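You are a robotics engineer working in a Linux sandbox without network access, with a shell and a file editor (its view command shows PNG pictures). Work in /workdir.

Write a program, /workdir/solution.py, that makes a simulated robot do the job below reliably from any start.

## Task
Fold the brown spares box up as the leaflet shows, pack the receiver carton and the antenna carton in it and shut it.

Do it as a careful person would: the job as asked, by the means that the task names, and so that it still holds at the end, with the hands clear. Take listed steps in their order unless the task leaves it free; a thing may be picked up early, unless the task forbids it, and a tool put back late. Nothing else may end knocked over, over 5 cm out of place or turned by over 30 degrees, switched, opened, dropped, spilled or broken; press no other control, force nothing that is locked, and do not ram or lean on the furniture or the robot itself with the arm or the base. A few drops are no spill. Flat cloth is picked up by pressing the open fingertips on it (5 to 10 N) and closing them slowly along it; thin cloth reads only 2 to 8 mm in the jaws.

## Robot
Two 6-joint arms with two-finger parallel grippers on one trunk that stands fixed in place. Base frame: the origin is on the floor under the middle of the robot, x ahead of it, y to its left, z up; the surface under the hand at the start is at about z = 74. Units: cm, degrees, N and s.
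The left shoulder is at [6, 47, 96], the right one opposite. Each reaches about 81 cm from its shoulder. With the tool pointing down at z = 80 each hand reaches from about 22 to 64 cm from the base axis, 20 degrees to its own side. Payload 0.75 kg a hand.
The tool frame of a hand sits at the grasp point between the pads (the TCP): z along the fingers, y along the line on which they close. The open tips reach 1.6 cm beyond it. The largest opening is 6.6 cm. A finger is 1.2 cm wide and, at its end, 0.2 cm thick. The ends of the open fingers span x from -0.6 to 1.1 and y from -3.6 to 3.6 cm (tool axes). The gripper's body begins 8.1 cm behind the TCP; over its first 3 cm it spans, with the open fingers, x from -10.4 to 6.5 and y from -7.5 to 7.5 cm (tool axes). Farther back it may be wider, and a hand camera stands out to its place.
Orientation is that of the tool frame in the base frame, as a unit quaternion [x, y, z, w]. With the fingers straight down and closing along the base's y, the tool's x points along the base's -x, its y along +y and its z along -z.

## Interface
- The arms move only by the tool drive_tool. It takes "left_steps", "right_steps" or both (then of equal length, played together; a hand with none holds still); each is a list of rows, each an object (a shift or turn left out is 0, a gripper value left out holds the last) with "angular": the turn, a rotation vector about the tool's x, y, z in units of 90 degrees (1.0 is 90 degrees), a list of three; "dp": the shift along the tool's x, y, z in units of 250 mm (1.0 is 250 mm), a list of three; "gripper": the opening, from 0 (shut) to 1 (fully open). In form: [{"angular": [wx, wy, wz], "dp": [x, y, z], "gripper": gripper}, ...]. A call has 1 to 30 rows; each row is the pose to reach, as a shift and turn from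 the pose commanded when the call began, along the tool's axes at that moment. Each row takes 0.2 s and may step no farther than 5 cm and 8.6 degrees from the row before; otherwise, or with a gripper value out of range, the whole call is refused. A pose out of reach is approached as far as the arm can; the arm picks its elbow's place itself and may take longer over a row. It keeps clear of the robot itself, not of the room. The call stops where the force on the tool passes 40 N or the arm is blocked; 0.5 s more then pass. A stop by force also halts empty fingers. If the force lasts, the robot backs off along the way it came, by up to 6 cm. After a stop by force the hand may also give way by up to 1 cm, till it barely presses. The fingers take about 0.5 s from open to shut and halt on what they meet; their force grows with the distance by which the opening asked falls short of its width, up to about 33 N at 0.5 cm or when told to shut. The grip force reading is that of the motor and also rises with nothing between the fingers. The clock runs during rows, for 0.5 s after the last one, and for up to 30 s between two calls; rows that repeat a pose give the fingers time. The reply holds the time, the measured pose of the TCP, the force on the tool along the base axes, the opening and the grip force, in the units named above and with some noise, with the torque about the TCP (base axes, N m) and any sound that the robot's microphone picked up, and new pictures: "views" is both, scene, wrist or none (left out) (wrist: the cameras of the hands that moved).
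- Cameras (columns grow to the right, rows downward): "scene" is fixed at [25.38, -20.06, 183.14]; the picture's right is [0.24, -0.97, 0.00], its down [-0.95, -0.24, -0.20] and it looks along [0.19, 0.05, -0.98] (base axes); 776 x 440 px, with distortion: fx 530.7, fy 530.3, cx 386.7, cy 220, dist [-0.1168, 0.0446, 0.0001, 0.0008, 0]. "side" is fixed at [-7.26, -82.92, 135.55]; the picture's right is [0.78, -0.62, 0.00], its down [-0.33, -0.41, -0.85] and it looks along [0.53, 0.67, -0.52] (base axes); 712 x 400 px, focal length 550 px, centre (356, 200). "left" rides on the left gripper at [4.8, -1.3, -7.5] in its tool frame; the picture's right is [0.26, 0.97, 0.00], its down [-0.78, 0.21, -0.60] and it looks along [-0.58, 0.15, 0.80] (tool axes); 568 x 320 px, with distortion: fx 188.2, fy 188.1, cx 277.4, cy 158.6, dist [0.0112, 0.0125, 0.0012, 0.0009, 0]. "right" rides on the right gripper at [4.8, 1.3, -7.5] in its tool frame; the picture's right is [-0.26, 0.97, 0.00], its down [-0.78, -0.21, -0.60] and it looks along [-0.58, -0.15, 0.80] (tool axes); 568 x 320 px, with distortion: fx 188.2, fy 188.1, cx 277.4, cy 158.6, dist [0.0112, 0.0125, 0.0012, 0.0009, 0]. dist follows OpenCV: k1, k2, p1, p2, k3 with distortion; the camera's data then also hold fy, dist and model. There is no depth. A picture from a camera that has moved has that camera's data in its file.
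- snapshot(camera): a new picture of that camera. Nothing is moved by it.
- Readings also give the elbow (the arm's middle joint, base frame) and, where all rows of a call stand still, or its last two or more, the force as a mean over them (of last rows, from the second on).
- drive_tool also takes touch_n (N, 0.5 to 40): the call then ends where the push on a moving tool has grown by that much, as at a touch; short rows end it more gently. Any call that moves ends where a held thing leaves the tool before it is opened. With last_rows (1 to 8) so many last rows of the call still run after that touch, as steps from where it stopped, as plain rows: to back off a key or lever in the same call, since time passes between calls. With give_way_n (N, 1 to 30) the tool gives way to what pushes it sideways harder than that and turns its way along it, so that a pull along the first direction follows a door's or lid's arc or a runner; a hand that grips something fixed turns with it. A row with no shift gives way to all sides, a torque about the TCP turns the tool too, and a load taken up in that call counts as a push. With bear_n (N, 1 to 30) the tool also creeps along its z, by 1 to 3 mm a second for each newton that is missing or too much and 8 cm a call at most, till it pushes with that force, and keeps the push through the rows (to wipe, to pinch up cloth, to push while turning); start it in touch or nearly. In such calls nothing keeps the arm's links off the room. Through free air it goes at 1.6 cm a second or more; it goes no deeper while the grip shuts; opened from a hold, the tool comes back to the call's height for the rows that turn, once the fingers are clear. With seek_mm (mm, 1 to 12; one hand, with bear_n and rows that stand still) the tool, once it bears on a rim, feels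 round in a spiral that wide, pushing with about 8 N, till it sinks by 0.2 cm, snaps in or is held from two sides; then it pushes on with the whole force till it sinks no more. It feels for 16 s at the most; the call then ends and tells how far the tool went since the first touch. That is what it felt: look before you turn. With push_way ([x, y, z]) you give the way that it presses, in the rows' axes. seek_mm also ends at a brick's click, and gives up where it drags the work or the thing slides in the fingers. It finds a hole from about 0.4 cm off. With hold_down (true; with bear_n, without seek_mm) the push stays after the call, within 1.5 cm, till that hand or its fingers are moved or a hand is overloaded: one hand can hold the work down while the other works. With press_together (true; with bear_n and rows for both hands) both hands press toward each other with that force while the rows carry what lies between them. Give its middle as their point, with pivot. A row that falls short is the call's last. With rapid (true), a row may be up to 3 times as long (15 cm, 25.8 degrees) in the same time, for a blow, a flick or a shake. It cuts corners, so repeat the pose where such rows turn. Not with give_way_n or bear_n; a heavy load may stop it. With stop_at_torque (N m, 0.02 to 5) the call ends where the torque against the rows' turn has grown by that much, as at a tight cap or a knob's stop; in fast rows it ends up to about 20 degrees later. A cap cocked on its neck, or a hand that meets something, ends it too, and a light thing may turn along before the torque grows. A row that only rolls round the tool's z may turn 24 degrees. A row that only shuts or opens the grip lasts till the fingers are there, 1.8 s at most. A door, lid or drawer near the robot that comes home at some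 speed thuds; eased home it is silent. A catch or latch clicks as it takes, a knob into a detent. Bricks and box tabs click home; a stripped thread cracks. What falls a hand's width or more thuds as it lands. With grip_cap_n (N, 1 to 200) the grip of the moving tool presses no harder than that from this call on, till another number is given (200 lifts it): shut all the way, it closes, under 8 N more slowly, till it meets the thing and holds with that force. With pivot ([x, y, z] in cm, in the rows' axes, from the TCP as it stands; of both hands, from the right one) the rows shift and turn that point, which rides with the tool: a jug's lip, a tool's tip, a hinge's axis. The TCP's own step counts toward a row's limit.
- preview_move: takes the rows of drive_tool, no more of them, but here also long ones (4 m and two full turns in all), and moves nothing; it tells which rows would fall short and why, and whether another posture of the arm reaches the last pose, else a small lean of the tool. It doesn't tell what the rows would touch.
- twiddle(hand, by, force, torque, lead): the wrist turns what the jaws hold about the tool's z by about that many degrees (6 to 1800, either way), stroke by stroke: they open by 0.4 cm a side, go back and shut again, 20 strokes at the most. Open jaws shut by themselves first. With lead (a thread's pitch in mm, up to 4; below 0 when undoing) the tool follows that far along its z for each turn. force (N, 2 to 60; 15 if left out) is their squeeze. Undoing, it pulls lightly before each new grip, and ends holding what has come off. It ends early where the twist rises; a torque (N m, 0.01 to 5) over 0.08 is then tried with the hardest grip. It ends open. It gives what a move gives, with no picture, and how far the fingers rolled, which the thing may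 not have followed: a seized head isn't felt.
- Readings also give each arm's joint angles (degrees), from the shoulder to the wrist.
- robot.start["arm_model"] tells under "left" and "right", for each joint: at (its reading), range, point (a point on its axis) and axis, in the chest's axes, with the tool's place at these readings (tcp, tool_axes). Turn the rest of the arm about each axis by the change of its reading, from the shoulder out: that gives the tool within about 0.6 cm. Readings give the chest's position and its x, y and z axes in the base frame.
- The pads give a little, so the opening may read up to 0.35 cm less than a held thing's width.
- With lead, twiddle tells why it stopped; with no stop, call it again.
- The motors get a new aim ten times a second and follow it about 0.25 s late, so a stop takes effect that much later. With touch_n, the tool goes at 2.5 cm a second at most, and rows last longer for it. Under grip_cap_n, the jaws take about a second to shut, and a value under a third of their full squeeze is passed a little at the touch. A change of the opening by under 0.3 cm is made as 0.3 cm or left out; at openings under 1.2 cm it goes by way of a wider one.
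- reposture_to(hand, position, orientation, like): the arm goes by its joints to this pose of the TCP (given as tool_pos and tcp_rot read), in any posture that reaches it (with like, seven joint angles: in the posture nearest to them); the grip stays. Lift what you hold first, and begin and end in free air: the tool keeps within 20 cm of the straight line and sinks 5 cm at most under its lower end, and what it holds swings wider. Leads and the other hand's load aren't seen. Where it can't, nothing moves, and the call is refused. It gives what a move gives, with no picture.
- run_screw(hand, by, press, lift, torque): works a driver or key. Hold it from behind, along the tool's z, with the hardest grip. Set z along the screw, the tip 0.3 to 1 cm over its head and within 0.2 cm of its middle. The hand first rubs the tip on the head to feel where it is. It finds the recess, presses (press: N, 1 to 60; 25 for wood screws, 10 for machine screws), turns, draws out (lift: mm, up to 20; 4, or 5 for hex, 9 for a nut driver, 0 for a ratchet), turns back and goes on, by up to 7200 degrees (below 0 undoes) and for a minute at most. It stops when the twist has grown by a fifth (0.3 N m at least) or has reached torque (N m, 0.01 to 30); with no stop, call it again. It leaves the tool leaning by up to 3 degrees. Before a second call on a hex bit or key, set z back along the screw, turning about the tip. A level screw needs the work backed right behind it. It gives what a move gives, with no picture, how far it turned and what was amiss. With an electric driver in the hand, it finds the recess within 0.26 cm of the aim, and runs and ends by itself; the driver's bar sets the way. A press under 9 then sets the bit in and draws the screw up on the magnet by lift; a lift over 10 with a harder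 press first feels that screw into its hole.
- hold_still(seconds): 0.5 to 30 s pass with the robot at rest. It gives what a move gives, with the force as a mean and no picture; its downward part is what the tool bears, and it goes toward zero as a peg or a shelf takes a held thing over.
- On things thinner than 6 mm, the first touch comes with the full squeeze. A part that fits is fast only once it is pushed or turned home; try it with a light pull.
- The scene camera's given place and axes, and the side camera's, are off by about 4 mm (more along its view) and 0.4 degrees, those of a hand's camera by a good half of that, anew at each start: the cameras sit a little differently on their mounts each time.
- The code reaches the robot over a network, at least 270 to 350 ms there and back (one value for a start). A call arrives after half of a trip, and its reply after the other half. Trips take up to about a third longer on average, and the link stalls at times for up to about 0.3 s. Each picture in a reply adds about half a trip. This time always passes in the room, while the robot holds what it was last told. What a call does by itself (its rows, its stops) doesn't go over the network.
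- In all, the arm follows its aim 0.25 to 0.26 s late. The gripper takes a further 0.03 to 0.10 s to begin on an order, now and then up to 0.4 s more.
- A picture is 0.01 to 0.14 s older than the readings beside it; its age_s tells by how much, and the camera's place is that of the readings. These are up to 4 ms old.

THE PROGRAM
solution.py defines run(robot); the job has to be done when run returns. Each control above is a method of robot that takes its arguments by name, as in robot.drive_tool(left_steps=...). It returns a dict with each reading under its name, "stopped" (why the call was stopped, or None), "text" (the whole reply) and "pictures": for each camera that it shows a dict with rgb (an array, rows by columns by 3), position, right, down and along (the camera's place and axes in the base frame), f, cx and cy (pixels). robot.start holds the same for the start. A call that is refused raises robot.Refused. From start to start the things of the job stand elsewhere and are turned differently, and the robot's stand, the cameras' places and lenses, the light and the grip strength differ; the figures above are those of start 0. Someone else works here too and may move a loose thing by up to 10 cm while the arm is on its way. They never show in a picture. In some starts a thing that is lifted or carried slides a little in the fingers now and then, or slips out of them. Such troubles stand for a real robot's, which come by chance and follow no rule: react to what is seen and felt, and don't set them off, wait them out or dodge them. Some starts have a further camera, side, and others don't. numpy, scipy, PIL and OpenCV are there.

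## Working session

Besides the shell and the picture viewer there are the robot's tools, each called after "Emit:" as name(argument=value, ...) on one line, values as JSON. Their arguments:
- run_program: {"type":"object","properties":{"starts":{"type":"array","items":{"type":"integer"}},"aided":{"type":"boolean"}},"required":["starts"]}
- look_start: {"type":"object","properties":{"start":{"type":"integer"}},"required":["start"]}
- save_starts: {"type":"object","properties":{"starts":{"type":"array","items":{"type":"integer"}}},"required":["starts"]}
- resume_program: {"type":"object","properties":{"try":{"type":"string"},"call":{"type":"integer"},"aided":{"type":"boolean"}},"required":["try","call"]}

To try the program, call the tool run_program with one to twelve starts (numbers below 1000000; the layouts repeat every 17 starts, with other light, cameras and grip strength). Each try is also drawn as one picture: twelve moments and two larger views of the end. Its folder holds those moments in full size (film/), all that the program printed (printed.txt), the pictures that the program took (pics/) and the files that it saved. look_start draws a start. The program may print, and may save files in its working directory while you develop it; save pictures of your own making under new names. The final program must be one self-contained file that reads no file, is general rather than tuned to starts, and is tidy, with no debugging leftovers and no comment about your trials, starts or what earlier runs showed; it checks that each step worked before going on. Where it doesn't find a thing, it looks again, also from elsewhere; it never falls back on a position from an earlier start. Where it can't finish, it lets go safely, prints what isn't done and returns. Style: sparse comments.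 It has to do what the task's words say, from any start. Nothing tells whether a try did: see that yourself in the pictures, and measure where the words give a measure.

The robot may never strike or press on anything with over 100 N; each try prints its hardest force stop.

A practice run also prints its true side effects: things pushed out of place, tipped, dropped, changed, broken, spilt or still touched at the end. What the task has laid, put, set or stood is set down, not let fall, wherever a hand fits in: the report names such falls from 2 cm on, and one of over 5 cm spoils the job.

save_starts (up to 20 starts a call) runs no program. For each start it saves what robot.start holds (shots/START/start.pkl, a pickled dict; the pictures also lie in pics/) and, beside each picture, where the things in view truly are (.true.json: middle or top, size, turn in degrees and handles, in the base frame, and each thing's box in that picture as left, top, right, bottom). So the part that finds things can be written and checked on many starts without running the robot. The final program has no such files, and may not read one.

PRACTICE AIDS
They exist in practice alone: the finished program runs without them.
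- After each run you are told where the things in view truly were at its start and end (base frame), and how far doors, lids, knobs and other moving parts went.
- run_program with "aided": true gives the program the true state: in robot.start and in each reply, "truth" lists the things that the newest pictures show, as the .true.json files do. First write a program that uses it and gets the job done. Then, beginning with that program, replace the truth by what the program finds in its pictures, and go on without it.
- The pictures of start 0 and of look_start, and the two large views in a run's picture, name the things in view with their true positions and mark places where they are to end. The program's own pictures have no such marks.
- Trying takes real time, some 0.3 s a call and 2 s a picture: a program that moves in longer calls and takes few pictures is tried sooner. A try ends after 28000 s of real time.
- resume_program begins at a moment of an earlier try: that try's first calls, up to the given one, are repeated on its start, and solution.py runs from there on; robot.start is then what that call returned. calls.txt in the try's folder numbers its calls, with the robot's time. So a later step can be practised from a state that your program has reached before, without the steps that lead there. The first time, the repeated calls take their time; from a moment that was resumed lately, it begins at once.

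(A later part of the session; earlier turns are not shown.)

View /workdir/a.png

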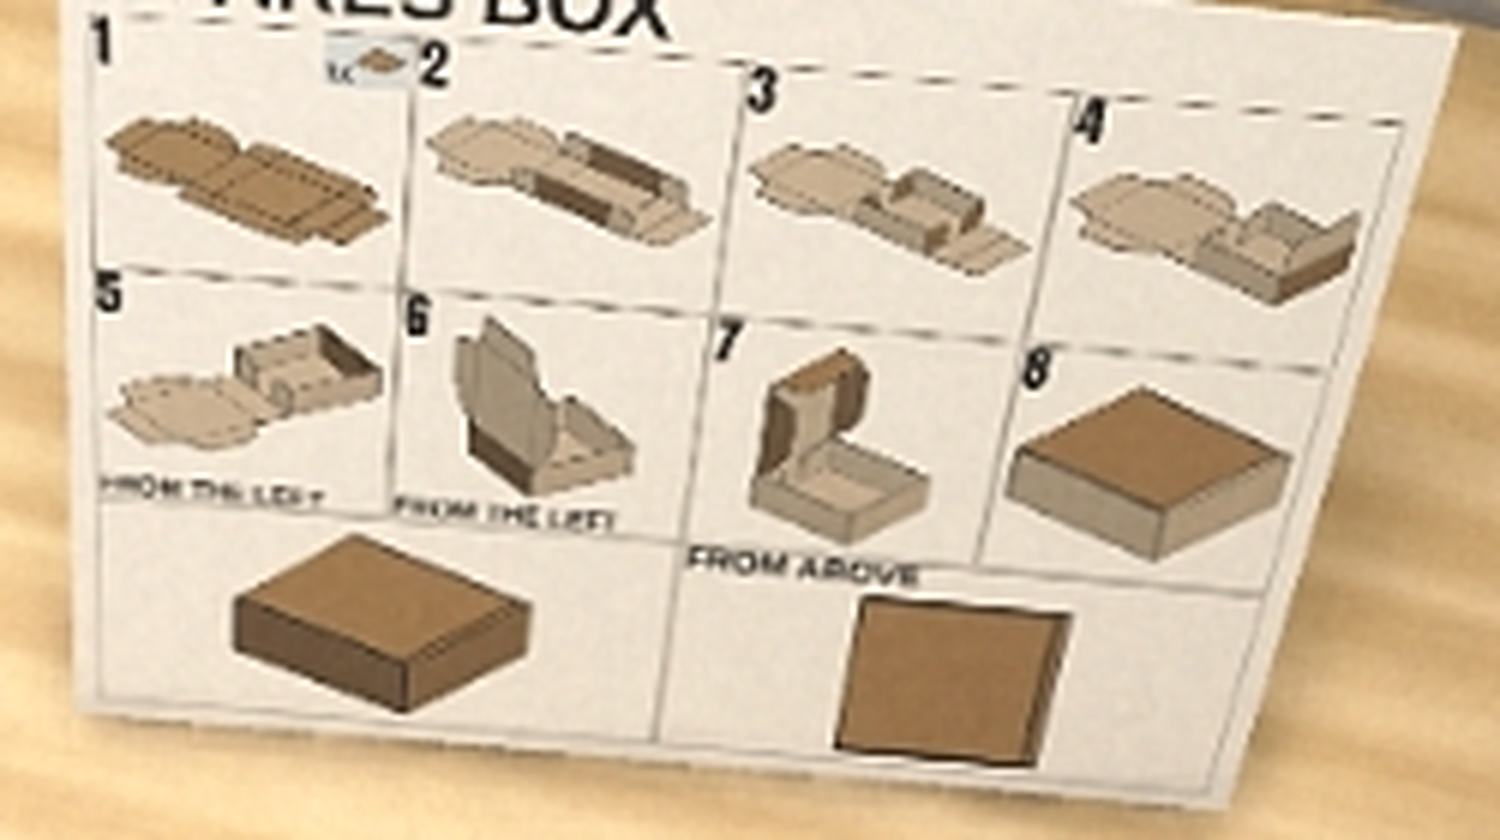

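View /workdir/m0.png

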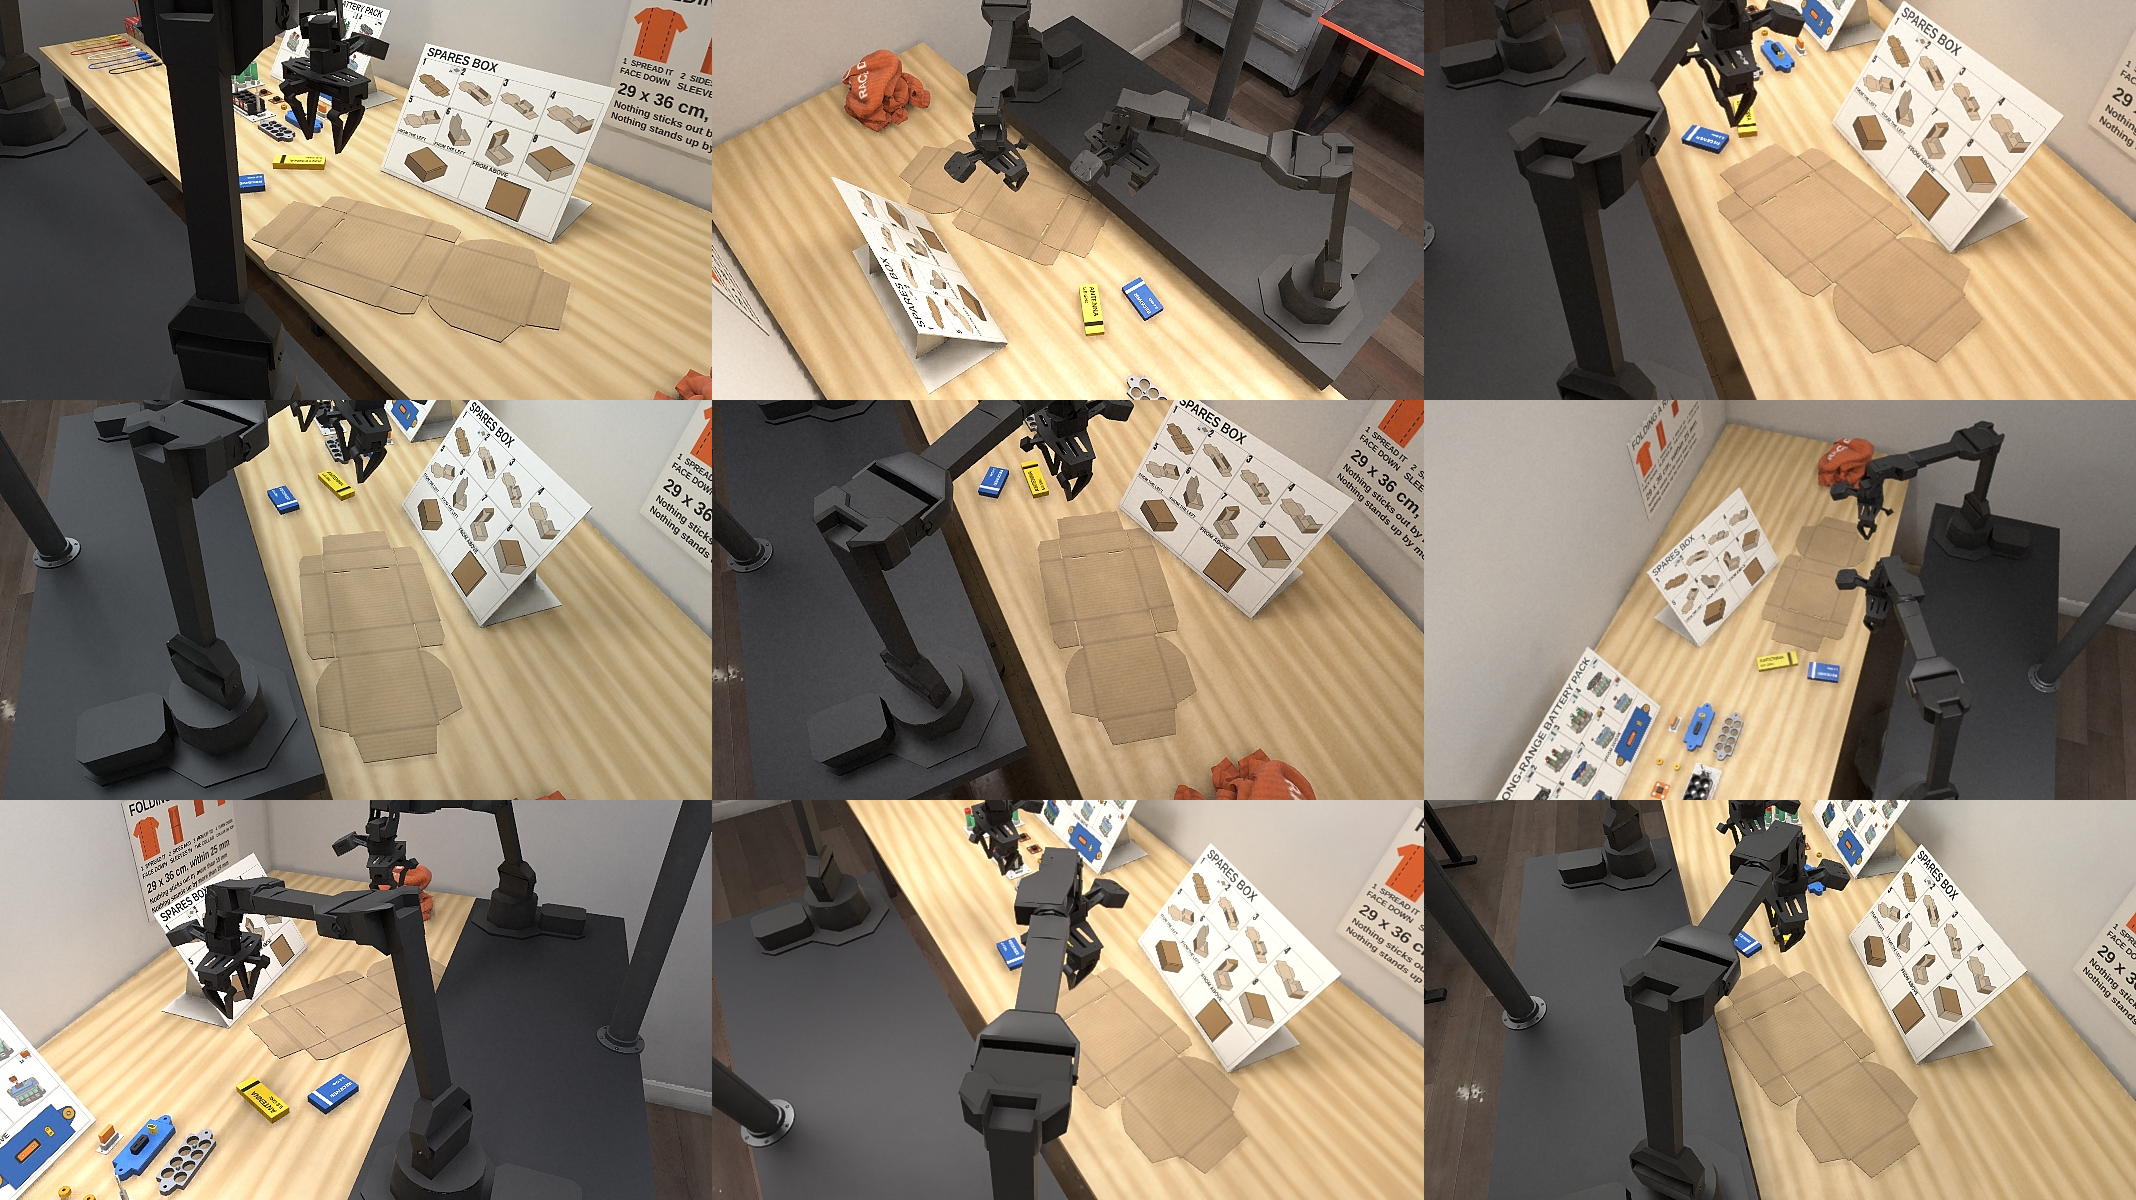

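```bash
mkdir -p /workdir/dev && cd /workdir
cat > dev/base.py <<'E'
import numpy as np, pickle
from scipy.spatial.transform import Rotation as Rot, Slerp
np.set_printoptions(precision=2, suppress=True, linewidth=170)
SH = {'left': np.array([6., 47, 96]), 'right': np.array([6., -47, 96])}
def unit(v):
    v = np.asarray(v, float); return v / np.linalg.norm(v)
def rz(a): return Rot.from_euler('z', a, degrees=True).as_matrix()
def rot(ax, a): return Rot.from_rotvec(unit(ax) * np.radians(a)).as_matrix()
def frame(z, y):
    z = unit(z); y = unit(np.asarray(y, float) - np.dot(y, z) * z)
    return np.column_stack([np.cross(y, z), y, z])
DOWN = frame([0, 0, -1], [0, 1, 0])
def rvec(R): return np.degrees(Rot.from_matrix(R).as_rotvec())
class Bot:
    def __init__(s, robot):
        s.robot = robot; s.last = robot.start; s.log = []
        s.cmd = {h: s.pose(h) for h in SH}
        s.keep('start', {}, robot.start)
    def keep(s, name, args, r):
        d = {k: v for k, v in r.items() if k != 'pictures'}
        d['cams'] = {c: {k: v for k, v in p.items() if k != 'rgb'} for c, p in (r.get('pictures') or {}).items()}
        s.log.append((name, args, d, dict(s.cmd)))
    def save(s): pickle.dump(s.log, open('log.pkl', 'wb'))
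    def pose(s, h):
        return np.array(s.last[h + '_tool_pos'], float), Rot.from_quat(s.last[h + '_tcp_rot']).as_matrix()
    def call(s, name, **kw):
        r = getattr(s.robot, name)(**kw)
        if 'left_tool_pos' in r or 'right_tool_pos' in r: s.last = {**s.last, **r}
        s.keep(name, kw, r)
        return r
    def dense(s, h, way, v, w):
        p0, R0 = s.cmd[h]; out = []
        for p, R, *g in way:
            p = np.asarray(p, float); rv = rvec(R0.T @ R)
            n = max(1, int(np.ceil(max(np.linalg.norm(p - p0) / v, np.linalg.norm(rv) / w))))
            for i in range(1, n + 1):
                out.append((p0 + (p - p0) * i / n, R0 @ Rot.from_rotvec(np.radians(rv) * i / n).as_matrix(), g[0] if g else None))
            p0, R0 = p, R
        return out
    def go(s, v=3.0, w=8.0, hold=0, left=None, right=None, **kw):
        P = {h: s.dense(h, way, v, w) for h, way in (('left', left), ('right', right)) if way}
        n = max(len(x) for x in P.values()) + hold
        for h in P: P[h] += [P[h][-1]] * (n - len(P[h]))
        views = kw.pop('views', None)
        for k in range(0, n, 20):
            args = dict(kw)
            if views and k + 20 >= n: args['views'] = views
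            for h in P:
                p0, R0 = s.cmd[h]; rows = []
                for p, R, g in P[h][k:k + 20]:
                    row = {'dp': (R0.T @ (p - p0) / 25).tolist(), 'angular': (rvec(R0.T @ R) / 90).tolist()}
                    if g is not None: row['gripper'] = float(g)
                    rows.append(row)
                args[h + '_steps'] = rows; s.cmd[h] = (p, R)
            r = s.call('drive_tool', **args)
            if r['stopped']:
                print('  STOP', r['stopped'])
                for h in P: s.cmd[h] = s.pose(h)
                break
        return r
    def show(s, h, tag=''):
        p, R = s.pose(h); pc, Rc = s.cmd[h]
        print(f"[{len(s.log)-1}] {tag} {h} t={s.last['clock']} p={p} err={p-pc} rot={rvec(R@Rc.T)} F={np.array(s.last[h+'_wrist_force'])} w={s.last[h+'_grip_width']} q={np.round(s.last[h+'_joint angles'])}")
    def snap(s, c): return s.call('snapshot', camera=c)
E
cat > dev/e1.py <<'E'
def run(robot):
    B = Bot(robot)
    try:
        r = B.go(left=[([30, 40, 105], DOWN)], right=[([32, -60, 105], DOWN)], views='scene')
        print(r['text']); print(r.keys())
        for h in SH: B.show(h)
        r = B.snap('side'); print(r['text'], r.keys())
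        r = B.call('hold_still', seconds=1.0); print(r['text'])
        for h in SH: B.show(h)
        camdown = rot([0, 1, 0], 35) @ DOWN
        for p in ([36, -40, 88], [32, -25, 86], [30, -10, 86]):
            B.go(right=[(p, camdown)], views='wrist'); B.show('right')
        B.go(right=[([45, -20, 100], DOWN)])
        B.go(right=[([58, -18, 96], rot([0, 1, 0], -30) @ DOWN)], views='wrist'); B.show('right')
        B.go(right=[([40, -20, 100], DOWN)])
        B.go(right=[([32, -3, 90], DOWN)], left=[([32, 14, 90], rot([1, 0, 0], -50) @ rz(-90) @ DOWN)], views='both')
        for h in SH: B.show(h)
        B.go(right=[([32, -3, 90], rz(75) @ DOWN)]); B.snap('left')
        B.go(right=[([32, -3, 90], rz(-15) @ DOWN, 0)], hold=3, views='wrist'); B.snap('left')
        B.go(left=[([30, 30, 100], DOWN)], right=[([45.5, -20.2, 85], DOWN)])
        for z in (78, 77, 76.5, 76, 75.5, 75, 74.5, 74, 73.5, 73, 74, 75, 76, 77, 78):
            B.go(right=[([45.5, -20.2, z], DOWN)], hold=2); B.show('right', f'z={z}')
        r = B.call('preview_move', right_steps=[{'dp': [0, 2, 0]}]); print(r)
    finally:
        B.save()
E
cat dev/base.py dev/e1.py > solution.py
```

```text
(no output)
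```

Emit:
run_program(starts=[0], aided=true)

```text
start 0: the program ran to its end; ended at 56 s after 31 calls; force stops 1, the hardest at 40 N; side effects: none; picture: runs/002_start0/film.png
truly, at the start (base frame, cm): brown spares box middle [45.5, -20.2, 74.1], turned -155.0 degrees; receiver carton middle [38.3, 13.6, 74.8], turned 153.0 degrees; brown spares box inside top [45.6, -20.3, 74.3], turned -155.0 degrees; antenna carton middle [53.7, 14.5, 74.8], turned 139.0 degrees; brown spares box right side middle [35.5, -24.8, 74.1], turned to -0.0 degrees (shut 90.0, open 0.0); brown spares box right front ear middle [30.7, -14.6, 74.1], turned to -0.0 degrees (shut 90.0, open 0.0); brown spares box right back ear middle [40.3, -35.0, 74.1], turned to 0.0 degrees (shut 90.0, open 0.0); brown spares box front wall middle [40.6, -9.7, 74.1], turned to -0.0 degrees (shut 90.0, open 0.0); brown spares box wall top middle [39.2, -6.8, 74.1], turned to -0.0 degrees (shut 90.0, open 0.0); brown spares box back wall middle [50.4, -30.6, 74.1], turned to -0.0 degrees (shut 90.0, open 0.0); brown spares box inner wall middle [37.9, -4.0, 74.1], turned to -0.0 degrees (shut 90.0, open 0.0); brown spares box left side middle [55.5, -15.5, 74.1], turned to -0.0 degrees (shut 90.0, open 0.0); brown spares box left front ear middle [50.7, -5.3, 74.1], turned to -0.0 degrees (shut 90.0, open 0.0); brown spares box left back ear middle [60.2, -25.7, 74.1], turned to 0.0 degrees (shut 90.0, open 0.0); brown spares box right lid wing middle [46.2, -45.1, 74.1], turned to 0.0 degrees (shut 90.0, open 0.0); brown spares box lid middle [55.0, -40.6, 74.1], turned to 0.0 degrees (shut 90.0, open 0.0)
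truly, at the end (base frame, cm): brown spares box middle [45.4, -20.2, 74.1], turned -155.0 degrees; receiver carton middle [38.3, 13.6, 74.8], turned 153.0 degrees; brown spares box inside top [45.5, -20.4, 74.3], turned -155.0 degrees; antenna carton middle [53.7, 14.5, 74.8], turned 139.0 degrees; brown spares box right side middle [35.5, -24.9, 74.2], turned to 0.0 degrees (shut 90.0, open 0.0); brown spares box left side middle [55.4, -15.5, 74.2], turned to 0.0 degrees (shut 90.0, open 0.0); brown spares box front wall middle [40.5, -9.8, 74.2], turned to 0.1 degrees (shut 90.0, open 0.0); brown spares box back wall middle [50.4, -30.6, 74.1], turned to -0.0 degrees (shut 90.0, open 0.0); brown spares box wall top middle [39.1, -6.9, 74.2], turned to 0.0 degrees (shut 90.0, open 0.0); brown spares box right front ear middle [30.7, -14.7, 74.2], turned to 0.0 degrees (shut 90.0, open 0.0); brown spares box right back ear middle [40.3, -35.1, 74.2], turned to 0.1 degrees (shut 90.0, open 0.0); brown spares box left front ear middle [50.6, -5.3, 74.2], turned to 0.0 degrees (shut 90.0, open 0.0); brown spares box left back ear middle [60.2, -25.7, 74.2], turned to 0.1 degrees (shut 90.0, open 0.0); brown spares box inner wall middle [37.8, -4.1, 74.2], turned to -0.0 degrees (shut 90.0, open 0.0); brown spares box lid middle [55.1, -40.6, 74.1], turned to 0.0 degrees (shut 90.0, open 0.0); brown spares box right lid wing middle [46.2, -45.1, 74.1], turned to 0.0 degrees (shut 90.0, open 0.0)
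truly, parts that move: brown spares box right side turns from 90 (shut) to 0 (open) degrees: -0 at the start, -0 to -0 on the way, 0 at the end; brown spares box right front ear turns from 90 (shut) to 0 (open) degrees: -0 at the start, -0 to -0 on the way, 0 at the end; brown spares box right back ear turns from 90 (shut) to 0 (open) degrees: 0 at the start, 0 to 0.1 on the way, 0.1 at the end; brown spares box front wall turns from 90 (shut) to 0 (open) degrees: -0 at the start, -0 to 0.1 on the way, 0.1 at the end; brown spares box wall top turns from 90 (shut) to 0 (open) degrees: -0 at the start, -0 to -0 on the way, 0 at the end; brown spares box back wall turns from 90 (shut) to 0 (open) degrees: -0 at the start, -0 to -0 on the way, -0 at the end; brown spares box inner wall turns from 90 (shut) to 0 (open) degrees: -0 at the start, -0 to -0 on the way, -0 at the end; brown spares box left side turns from 90 (shut) to 0 (open) degrees: -0 at the start, -0 to -0 on the way, 0 at the end
6], 'yaw': 139.0, 'tilt': 0, 'foot_top_z': [74.0, 75.6]}, {'name': 'brown spares box right side', 'centre': [35.5, -24.9, 74.2], 'moves': 'turns', 'axis': [-0.43, 0.9, 0.0], 'pivot': [38.1, -23.7, 74.1], 'now': 0.0, 'shut_open': [90.0, 0.0]}, {'name': 'brown spares box left side', 'centre': [55.4, -15.5, 74.2], 'moves': 'turns', 'axis': [0.43, -0.9, 0.0], 'pivot': [52.8, -16.7, 74.1], 'now': 0.0, 'shut_open': [90.0, 0.0]}, {'name': 'brown spares box front wall', 'centre': [40.5, -9.8, 74.2], 'moves': 'turns', 'axis': [0.9, 0.43, 0.0], 'pivot': [41.7, -12.4, 74.1], 'now': 0.1, 'shut_open': [90.0, 0.0]}, {'name': 'brown spares box back wall', 'centre': [50.4, -30.6, 74.1], 'moves': 'turns', 'axis': [-0.9, -0.43, 0.0], 'pivot': [49.1, -28.0, 74.1], 'now': -0.0, 'shut_open': [90.0, 0.0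]}, {'name': 'brown spares box wall top', 'centre': [39.1, -6.9, 74.2], 'moves': 'turns', 'axis': [0.9, 0.43, 0.0], 'pivot': [39.3, -7.2, 74.2], 'now': 0.0, 'shut_open': [90.0, 0.0]}, {'name': 'brown spares box right front ear', 'centre': [30.7, -14.7, 74.2], 'handles': [[30.1, -12.5, 74.2]], 'moves': 'turns', 'axis': [0.9, 0.43, 0.0], 'pivot': [31.9, -17.4, 74.2], 'now': 0.0, 'shut_open': [90.0, 0.0]}, {'name': 'brown spares box right back ear', 'centre': [40.3, -35.1, 74.2], 'handles': [[41.7, -37.0, 74.2]], 'moves': 'turns', 'axis': [-0.9, -0.43, 0.0], 'pivot': [39.0, -32.5, 74.2], 'now': 0.1, 'shut_open': [90.0, 0.0]}, {'name': 'brown spares box left front ear', 'centre': [50.6, -5.3, 74.2], 'handles': [[48.6, -3.8, 74.2]], 'moves': 'turns', 'axis': [0.9, 0.43, 0.0], 'pivot': [51.9, -8.0, 74.2], 'now': 0.0, 'shut_open': [90.0, 0.0]}, {'name': 'brown spares box left back ear', 'centre': [60.2, -25.7, 74.2], 'handles': [[60.1, -28.2, 74.2]], 'moves': 'turns', 'axis': [-0.9, -0.43, 0.0], 'pivot': [59.0, -23.0, 74.2], 'now': 0.1, 'shut_open': [90.0, 0.0]}, {'name': 'brown spares box inner wall', 'centre': [37.8, -4.1, 74.2], 'handles': [[36.9, -2.3, 74.2]], 'moves': 'turns', 'axis': [0.9, 0.43, 0.0], 'pivot': [39.0, -6.6, 74.2], 'now': -0.0, 'shut_open': [90.0, 0.0]}, {'name': 'brown spares box lid', 'centre': [55.1, -40.6, 74.1], 'moves': 'turns', 'axis': [-0.9, -0.43, 0.0], 'pivot': [51.6, -33.2, 74.1], 'now': 0.0, 'shut_open': [90.0, 0.0]}, {'name': 'brown spares box right lid wing', 'centre': [46.2, -45.1, 74.1], 'handles': [[45.1, -47.2, 74.2]], 'moves': 'turns', 'axis': [-0.43, 0.9, 0.0], 'pivot': [48.1, -43.9, 74.1], 'now': 0.0, 'shut_open': [90.0, 0.0]}], 'pictures': {}}
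```

```bash
cd /workdir/runs/002_start0; ls . pics film; cut -c1-330 printed.txt | grep -v -E '_ft_torque|_elbow|chest|grasp_force|grip_width' | head -120; head -5 calls.txt | cut -c1-200
```

```text
.:
calls.txt
film
film.png
log.pkl
pics
printed.txt
solution.py

film:
00_0s.png
01_3s.png
02_10s.png
03_17s.png
04_23s.png
05_30s.png
06_30s.png
07_36s.png
08_42s.png
09_47s.png
10_53s.png
11_56s.png

pics:
000_left.json
000_left.png
000_right.json
000_right.png
000_scene.json
000_scene.png
000_side.json
000_side.png
001_scene.json
001_scene.png
002_side.json
002_side.png
004_right.json
004_right.png
005_right.json
005_right.png
007_right.json
007_right.png
009_right.json
009_right.png
012_left.json
012_left.png
012_right.json
012_right.png
012_scene.json
012_scene.png
014_left.json
014_left.png
015_right.json
015_right.png
017_left.json
017_left.png
clock: 3.3
left_tool_pos: [30.07, 39.88, 104.95]
left_tcp_rot: [0.001, 1.0, -0.007, -0.003]
left_wrist_force: [3.6, -2.5, 1.8]
left_joint angles: [15.8, -20.4, 0.0, 112.8, 0.9, 87.6, 15.6]
right_tool_pos: [31.62, -59.61, 104.58]
right_tcp_rot: [0.001, 1.0, 0.008, -0.004]
right_wrist_force: [-5.9, 3.5, -3.9]
right_joint angles: [-26.6, -13.2, 0.0, 107.1, 0.6, 87.0, -26.6]
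left joints allow a turn about the tool's z of: [190.0, -160.0]
right joints allow a turn about the tool's z of: [200.0, -140.0]
[1]  left t=3.3 p=[ 30.07  39.88 104.95] err=[ 0.07 -0.12 -0.05] rot=[-0.8   0.34 -0.11] F=[ 3.6 -2.5  1.8] w=6.6 q=[ 16. -20.   0. 113.   1.  88.  16.]
[1]  right t=3.3 p=[ 31.62 -59.61 104.58] err=[-0.38  0.39 -0.42] rot=[ 0.92  0.46 -0.11] F=[-5.9  3.5 -3.9] w=6.6 q=[-27. -13.   0. 107.   1.  87. -27.]
taken dict_keys(['stopped', 'text', 'taken', 'truth', 'pictures'])
clock: 5.7
left_tool_pos: [30.04, 39.89, 104.93]
left_tcp_rot: [0.001, 1.0, -0.007, -0.003]
left_wrist_force: [3.3, -1.9, 1.6]
left_mean force: [3.89, -2.01, 1.61]
left_joint angles: [15.8, -20.4, 0.0, 112.9, 0.9, 87.6, 15.6]
right_tool_pos: [31.68, -59.65, 104.65]
right_tcp_rot: [0.0, 1.0, 0.011, -0.002]
right_wrist_force: [-4.1, 3.4, -3.1]
right_mean force: [-3.61, 2.87, -2.84]
right_joint angles: [-27.0, -13.2, 0.0, 107.0, 1.1, 87.0, -27.0]
[3]  left t=5.7 p=[ 30.04  39.89 104.93] err=[ 0.04 -0.11 -0.07] rot=[-0.8   0.34 -0.11] F=[ 3.3 -1.9  1.6] w=6.6 q=[ 16. -20.   0. 113.   1.  88.  16.]
[3]  right t=5.7 p=[ 31.68 -59.65 104.65] err=[-0.32  0.35 -0.35] rot=[ 1.26  0.23 -0.  ] F=[-4.1  3.4 -3.1] w=6.6 q=[-27. -13.   0. 107.   1.  87. -27.]
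[4]  right t=8.3 p=[ 35.71 -40.14  88.24] err=[-0.29 -0.14  0.24] rot=[ 0.73 -0.31  0.01] F=[-6.8 -2.4 -0.8] w=6.6 q=[  9.  22.   0. 102.   6.  90.   7.]
[5]  right t=10.4 p=[ 31.94 -25.27  86.18] err=[-0.06 -0.27  0.18] rot=[ 0.18 -0.09  0.18] F=[-6.3 -4.3  1.6] w=6.6 q=[30. 27.  0. 99. 17. 86. 24.]
[6]  right t=12.6 p=[ 30.09 -10.26  86.05] err=[ 0.09 -0.26  0.05] rot=[-0.22 -0.45  0.07] F=[-5.9 -5.9  1.2] w=6.6 q=[46. 40.  0. 75. 24. 91. 41.]
[8]  right t=17.1 p=[ 57.53 -18.03  95.89] err=[-0.47 -0.03 -0.11] rot=[-0.12  1.04  0.44] F=[-8.7 -6.  -1.2] w=6.6 q=[ 35.  33.   0.  66. -19.  58.  41.]
[10]  left t=22.8 p=[32.02 14.33 90.15] err=[0.02 0.33 0.15] rot=[-0.3   0.05  0.69] F=[-3.7  2.4  1.2] w=6.6 q=[  34.    9.    0.  128.   79.   40. -119.]
[10]  right t=22.8 p=[31.98 -3.25 89.93] err=[-0.02 -0.25 -0.07] rot=[-0.46 -0.    0.23] F=[-6.1 -9.  -1.2] w=6.6 q=[59. 35.  0. 70. -0. 76. 59.]
[16] z=78 right t=36.1 p=[ 45.79 -19.79  78.68] err=[0.29 0.41 0.68] rot=[ 0.34 -0.57 -0.34] F=[0.8 0.2 2.4] w=0.0 q=[34. 39.  0. 86.  0. 55. 35.]
[17] z=77 right t=37.5 p=[ 45.79 -19.79  77.56] err=[0.29 0.41 0.56] rot=[ 0.23 -0.46 -0.34] F=[0.1 0.2 2.2] w=0.0 q=[34. 40.  0. 86.  0. 53. 35.]
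[18] z=76.5 right t=38.9 p=[ 45.83 -19.79  77.04] err=[0.33 0.41 0.54] rot=[ 0.46 -0.46 -0.34] F=[0.3 0.5 1.4] w=0.0 q=[34. 40.  0. 86.  0. 53. 35.]
[19] z=76 right t=40.3 p=[ 45.85 -19.78  76.62] err=[0.35 0.42 0.62] rot=[ 0.46 -0.57 -0.34] F=[0.3 1.4 2.3] w=0.0 q=[34. 41.  0. 86.  0. 52. 35.]
[20] z=75.5 right t=41.7 p=[ 45.75 -19.84  76.01] err=[0.25 0.36 0.51] rot=[ 0.34 -0.57 -0.34] F=[-0.2  0.5  2.7] w=0.0 q=[34. 42.  0. 86.  0. 51. 35.]
[21] z=75 right t=43.1 p=[ 45.78 -19.83  75.97] err=[0.28 0.37 0.97] rot=[ 0.34 -0.57 -0.34] F=[-2.7 -0.4 10.7] w=0.0 q=[34. 42.  0. 87.  0. 51. 35.]
[22] z=74.5 right t=44.5 p=[ 45.8  -19.82  75.96] err=[0.3  0.38 1.46] rot=[ 0.34 -0.57 -0.34] F=[-5.7 -2.9 18.3] w=0.0 q=[34. 42.  0. 87.  0. 51. 35.]
[23] z=74 right t=45.9 p=[ 45.85 -19.8   75.94] err=[0.35 0.4  1.94] rot=[ 0.46 -0.69 -0.34] F=[-9.5 -4.9 23.8] w=0.0 q=[34. 42.  0. 87.  0. 51. 35.]
[24] z=73.5 right t=47.3 p=[ 45.96 -19.7   75.93] err=[0.46 0.5  2.43] rot=[ 0.69 -1.03 -0.23] F=[-14.   -9.5  31. ] w=0.0 q=[34. 42.  0. 86.  0. 51. 34.]
  STOP stopped in row 3 (right hand): the force on the tool passed its limit at 40 N (the readings are from after the stop); the commanded pose is now the measured one
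[25] z=73 right t=48.7 p=[ 46.11 -19.55  75.99] err=[0. 0. 0.] rot=[0. 0. 0.] F=[2.3 2.3 0. ] w=0.01 q=[34. 42.  0. 86.  0. 50. 34.]
[26] z=74 right t=50.1 p=[ 46.14 -19.55  75.96] err=[0.64 0.65 1.96] rot=[ 1.15 -1.6  -0.11] F=[-1.2  0.2 18.8] w=0.0 q=[34. 42.  0. 87.  0. 50. 34.]
[27] z=75 right t=51.5 p=[ 46.12 -19.55  75.98] err=[0.62 0.65 0.98] rot=[ 1.15 -1.49 -0.23] F=[4.  4.3 8.4] w=0.0 q=[34. 42.  0. 87.  0. 50. 34.]
[28] z=76 right t=53.0 p=[ 45.47 -20.    75.98] err=[-0.03  0.2  -0.02] rot=[-0.    0.11 -0.11] F=[ 2.9  3.1 -0.4] w=0.0 q=[34. 41.  0. 87.  0. 52. 34.]
[29] z=77 right t=54.4 p=[ 45.21 -20.2   76.21] err=[-0.29  0.   -0.79] rot=[-0.46  0.92 -0.11] F=[ 5.1  4.2 -4.8] w=0.0 q=[34. 41.  0. 87.  0. 53. 34.]
[30] z=78 right t=55.8 p=[ 45.2  -20.23  77.19] err=[-0.3  -0.03 -0.81] rot=[-0.46  0.92 -0.11] F=[ 5.6  3.3 -3.5] w=0.0 q=[34. 40.  0. 87.  0. 54. 34.]
{'stopped': None, 'text': 'right hand would fall short: row 1 (row 1: joint 2 at its end (1 is at the shoulder); short by 31.4 cm and 0.0 degrees; no clear posture reaches the last pose from here)', 'right hand would fall short': 'row 1 (row 1: joint 2 at its end (1 is at the shoulder); short by 31.4 cm and 0.0 degrees; no clear
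1 3.3 s drive_tool
2 3.7 s snapshot
3 5.7 s hold_still
4 8.3 s drive_tool
5 10.4 s drive_tool
```

View /workdir/runs/002_start0/film.png

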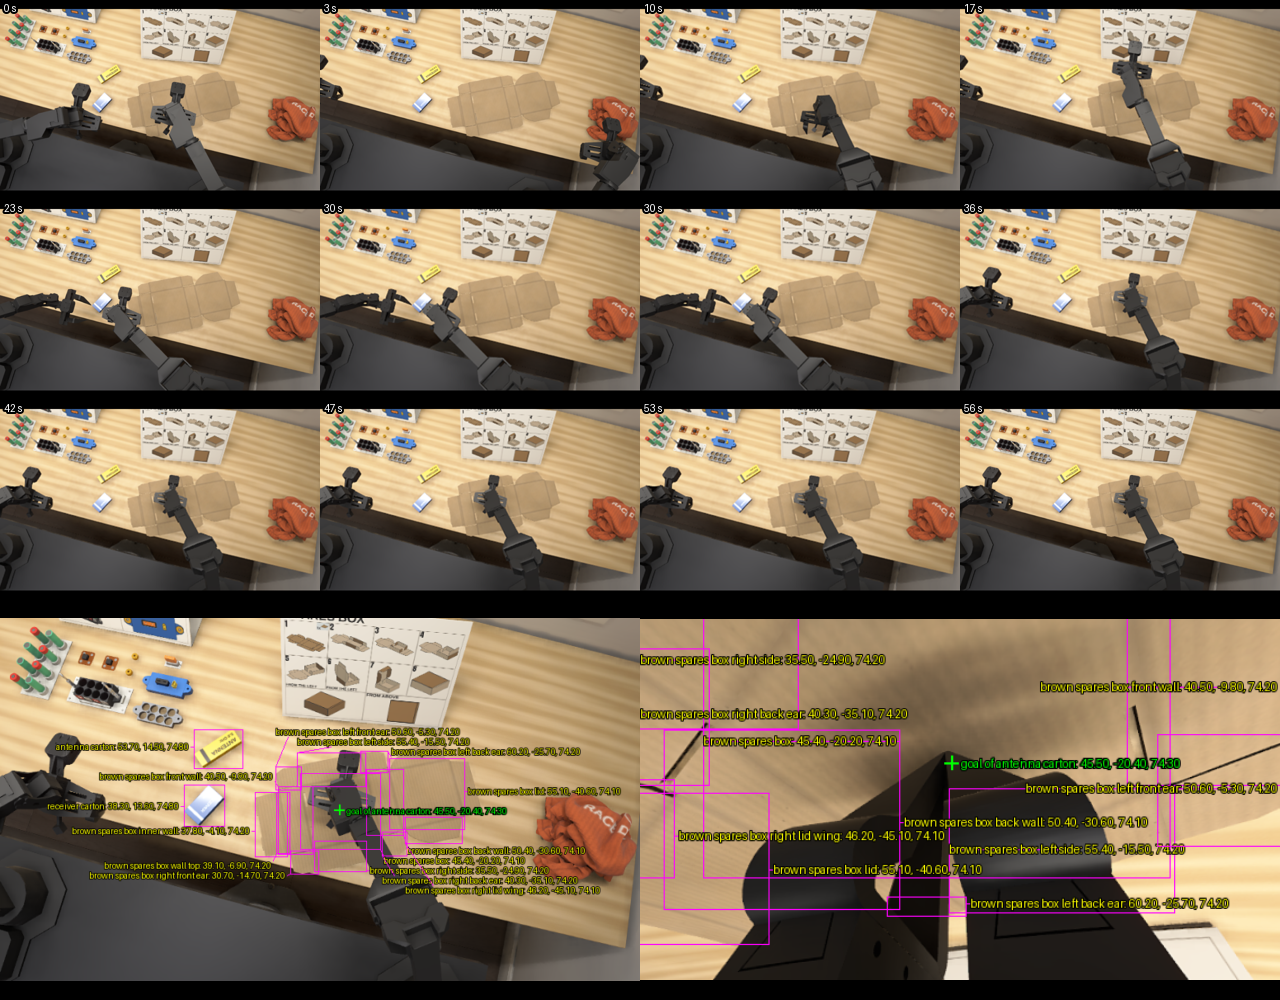

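```bash
cd /workdir; cat > dev/mont.py <<'E'
import sys
from PIL import Image, ImageDraw
def mont(files,out,cols=2,scale=1.0,crop=None):
    ims=[]
    for f in files:
        im=Image.open(f).convert('RGB')
        if crop: im=im.crop(crop)
        im=im.resize((int(im.width*scale),int(im.height*scale)),Image.LANCZOS)
        ImageDraw.Draw(im).text((3,3),f.split('/')[-1],fill=(255,0,255)); ims.append(im)
    w=max(i.width for i in ims);h=max(i.height for i in ims);rows=(len(ims)+cols-1)//cols
    M=Image.new('RGB',(w*cols,h*rows))
    for j,im in enumerate(ims): M.paste(im,((j%cols)*w,(j//cols)*h))
    M.save(out)
if __name__=='__main__':
    a=sys.argv[1:]; cols=int(a[0]); sc=float(a[1]); crop=None
    if ',' in a[2]: crop=tuple(map(int,a.pop(2).split(',')))
    mont(a[2:],'/workdir/a.png',cols,sc,crop)
E
cd runs/002_start0/pics; python3 ../../../dev/mont.py 2 1.4 004_right.png 005_right.png 007_right.png 009_right.png 012_left.png 014_left.png 017_left.png 015_right.png; cat ../calls.txt | sed -n 6,18p
```

```text
6 12.6 s drive_tool
7 15.2 s drive_tool
8 17.1 s drive_tool
9 19.4 s drive_tool
10 22.8 s drive_tool
11 26.1 s drive_tool
12 26.4 s snapshot
13 30.3 s drive_tool
14 30.8 s snapshot
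15 34.3 s drive_tool
16 36.1 s drive_tool
17 37.5 s drive_tool
18 38.9 s drive_tool
```

View /workdir/a.png

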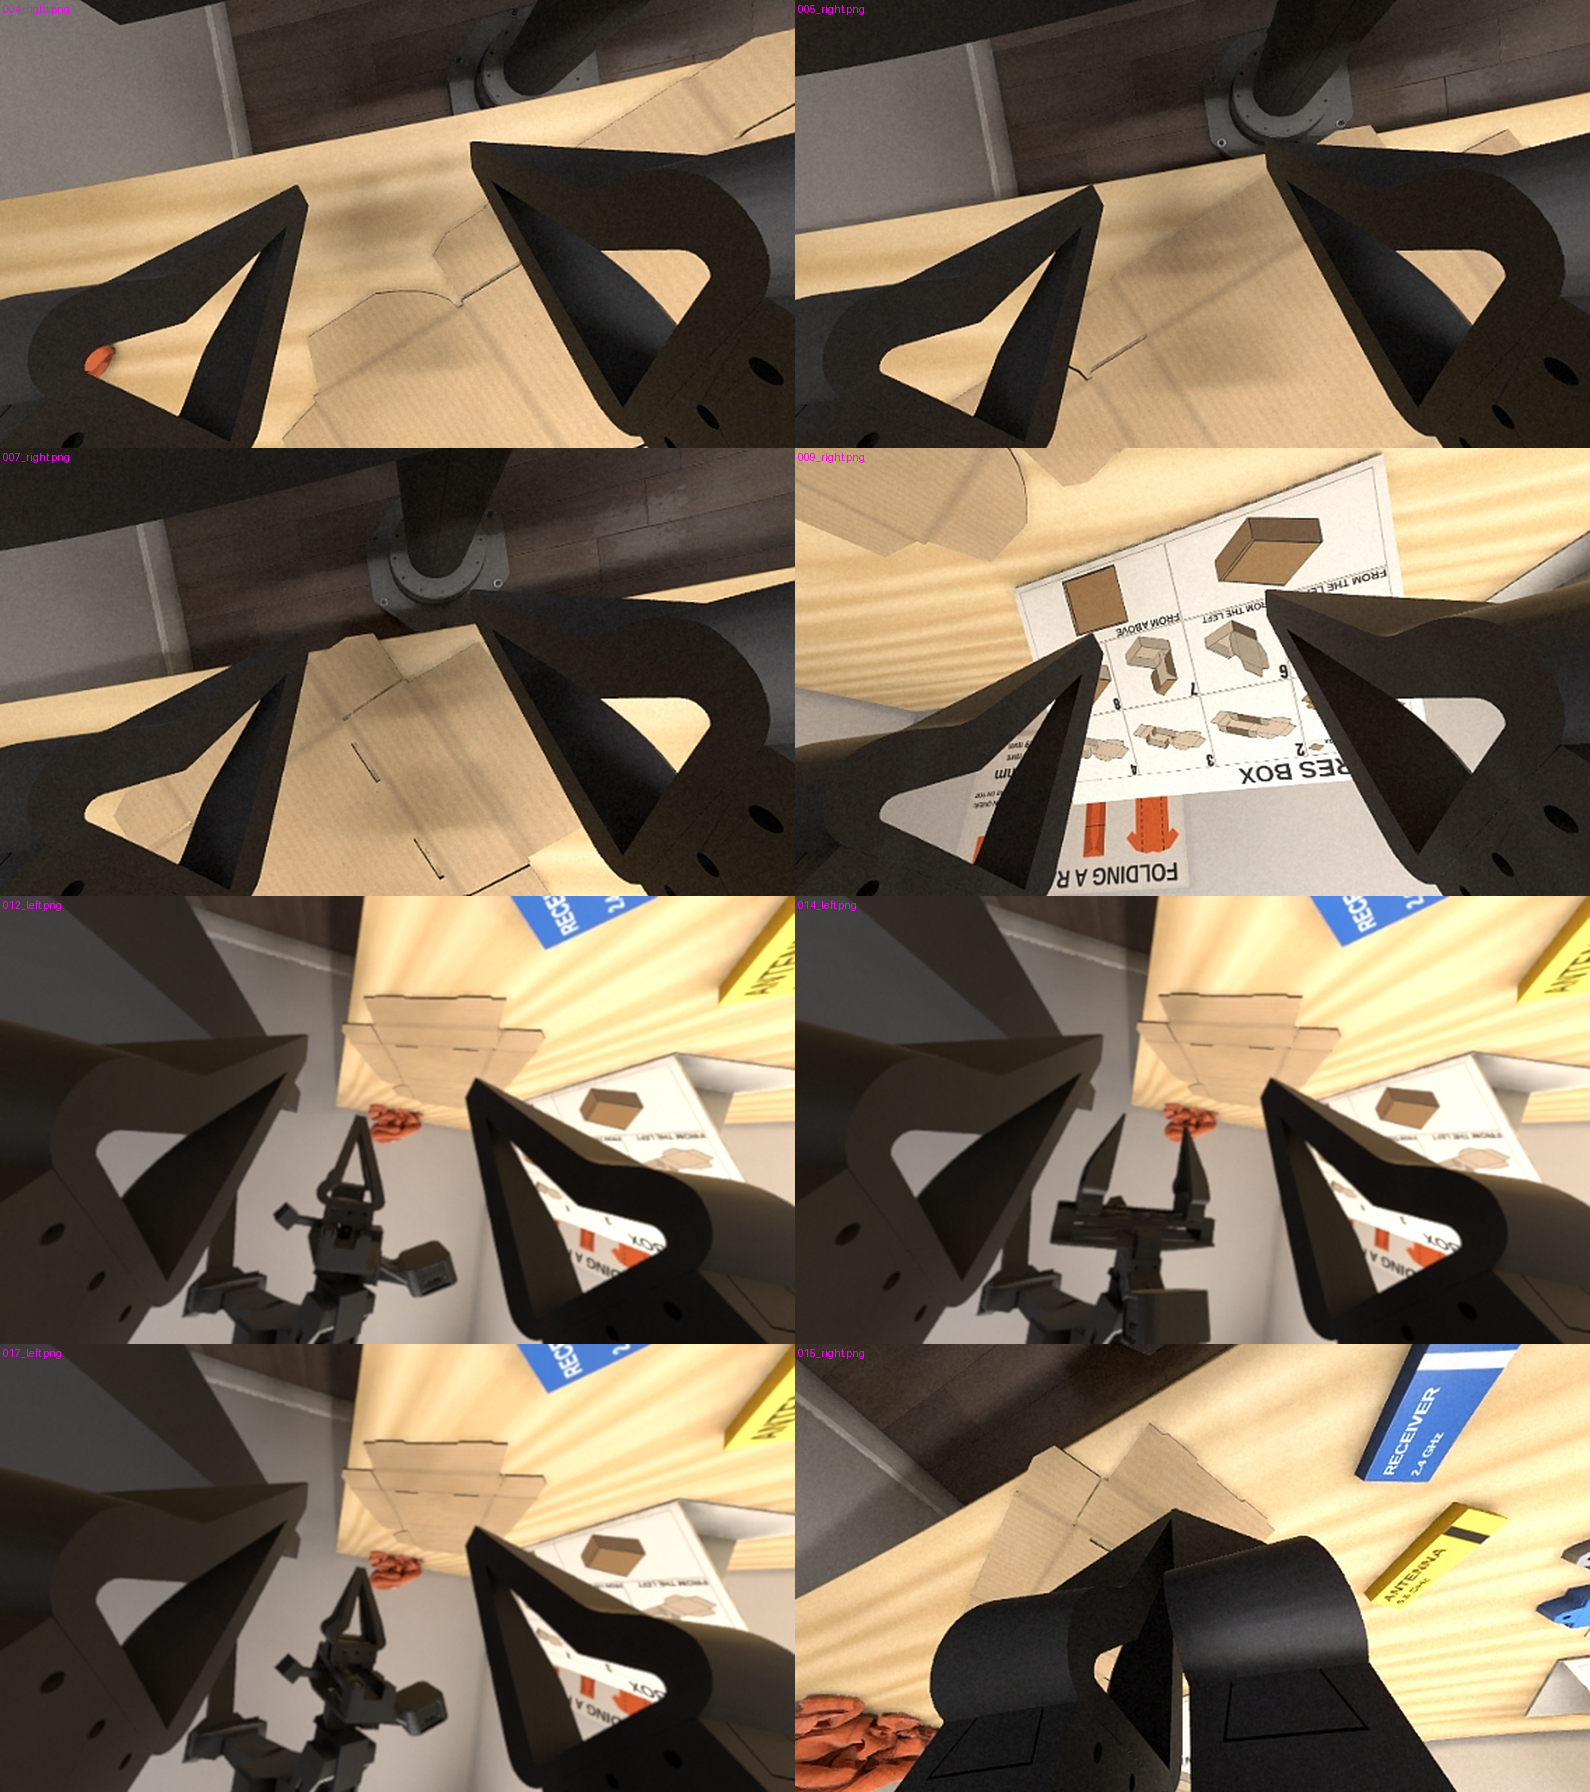

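```bash
cd /workdir; cat > dev/util.py <<'E'
import json,glob,pickle,numpy as np,cv2
from PIL import Image
np.set_printoptions(precision=2, suppress=True, linewidth=170)
def loadpic(path):
    c=json.load(open(path.replace('.png','.json')))
    c={k:(np.array(v) if isinstance(v,list) else v) for k,v in c.items()}
    c['rgb']=np.array(Image.open(path).convert('RGB')); return c
def proj(c,P):
    P=np.asarray(P,float)-c['position']; z=P@c['along']; x=P@c['right']/z; y=P@c['down']/z
    d=c.get('dist')
    if d is not None:
        r=x*x+y*y; k=1+d[0]*r+d[1]*r*r+d[4]*r**3
        x,y=x*k+2*d[2]*x*y+d[3]*(r+2*x*x), y*k+d[2]*(r+2*y*y)+2*d[3]*x*y
    return np.stack([c['cx']+c['f']*x,c['cy']+c.get('fy',c['f'])*y],-1)
def truth(i):
    T={}
    for f in glob.glob(f'/workdir/shots/{i}/pics/*.true.json'):
        for t in json.load(open(f))['things']: T[t['name']]=t
    return T
def rz(a):
    a=np.radians(a);return np.array([[np.cos(a),-np.sin(a),0],[np.sin(a),np.cos(a),0],[0,0,1]])
E
cat > dev/rect.py <<'E'
from util import *
def rect(c,b,s=20):
    u,v=np.meshgrid(np.arange(-24,40,1/s),np.arange(-17,17,1/s))
    P=np.stack([v,u,0*u],-1)@rz(b['yaw']).T+[b['centre'][0],b['centre'][1],74.3]
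    m=proj(c,P).astype(np.float32)
    return cv2.remap(c['rgb'],m[...,0],m[...,1],cv2.INTER_CUBIC)
outs=[]
for f,i in (('/workdir/runs/002_start0/pics/001_scene.png',0),('/workdir/shots/4/pics/000_side.png',4),('/workdir/shots/0/pics/000_side.png',0)):
    outs.append(rect(loadpic(f),truth(i)['brown spares box']))
Image.fromarray(np.vstack(outs)).save('/workdir/a.png')
E
cd dev; python3 rect.py
```

```text
(no output)
```

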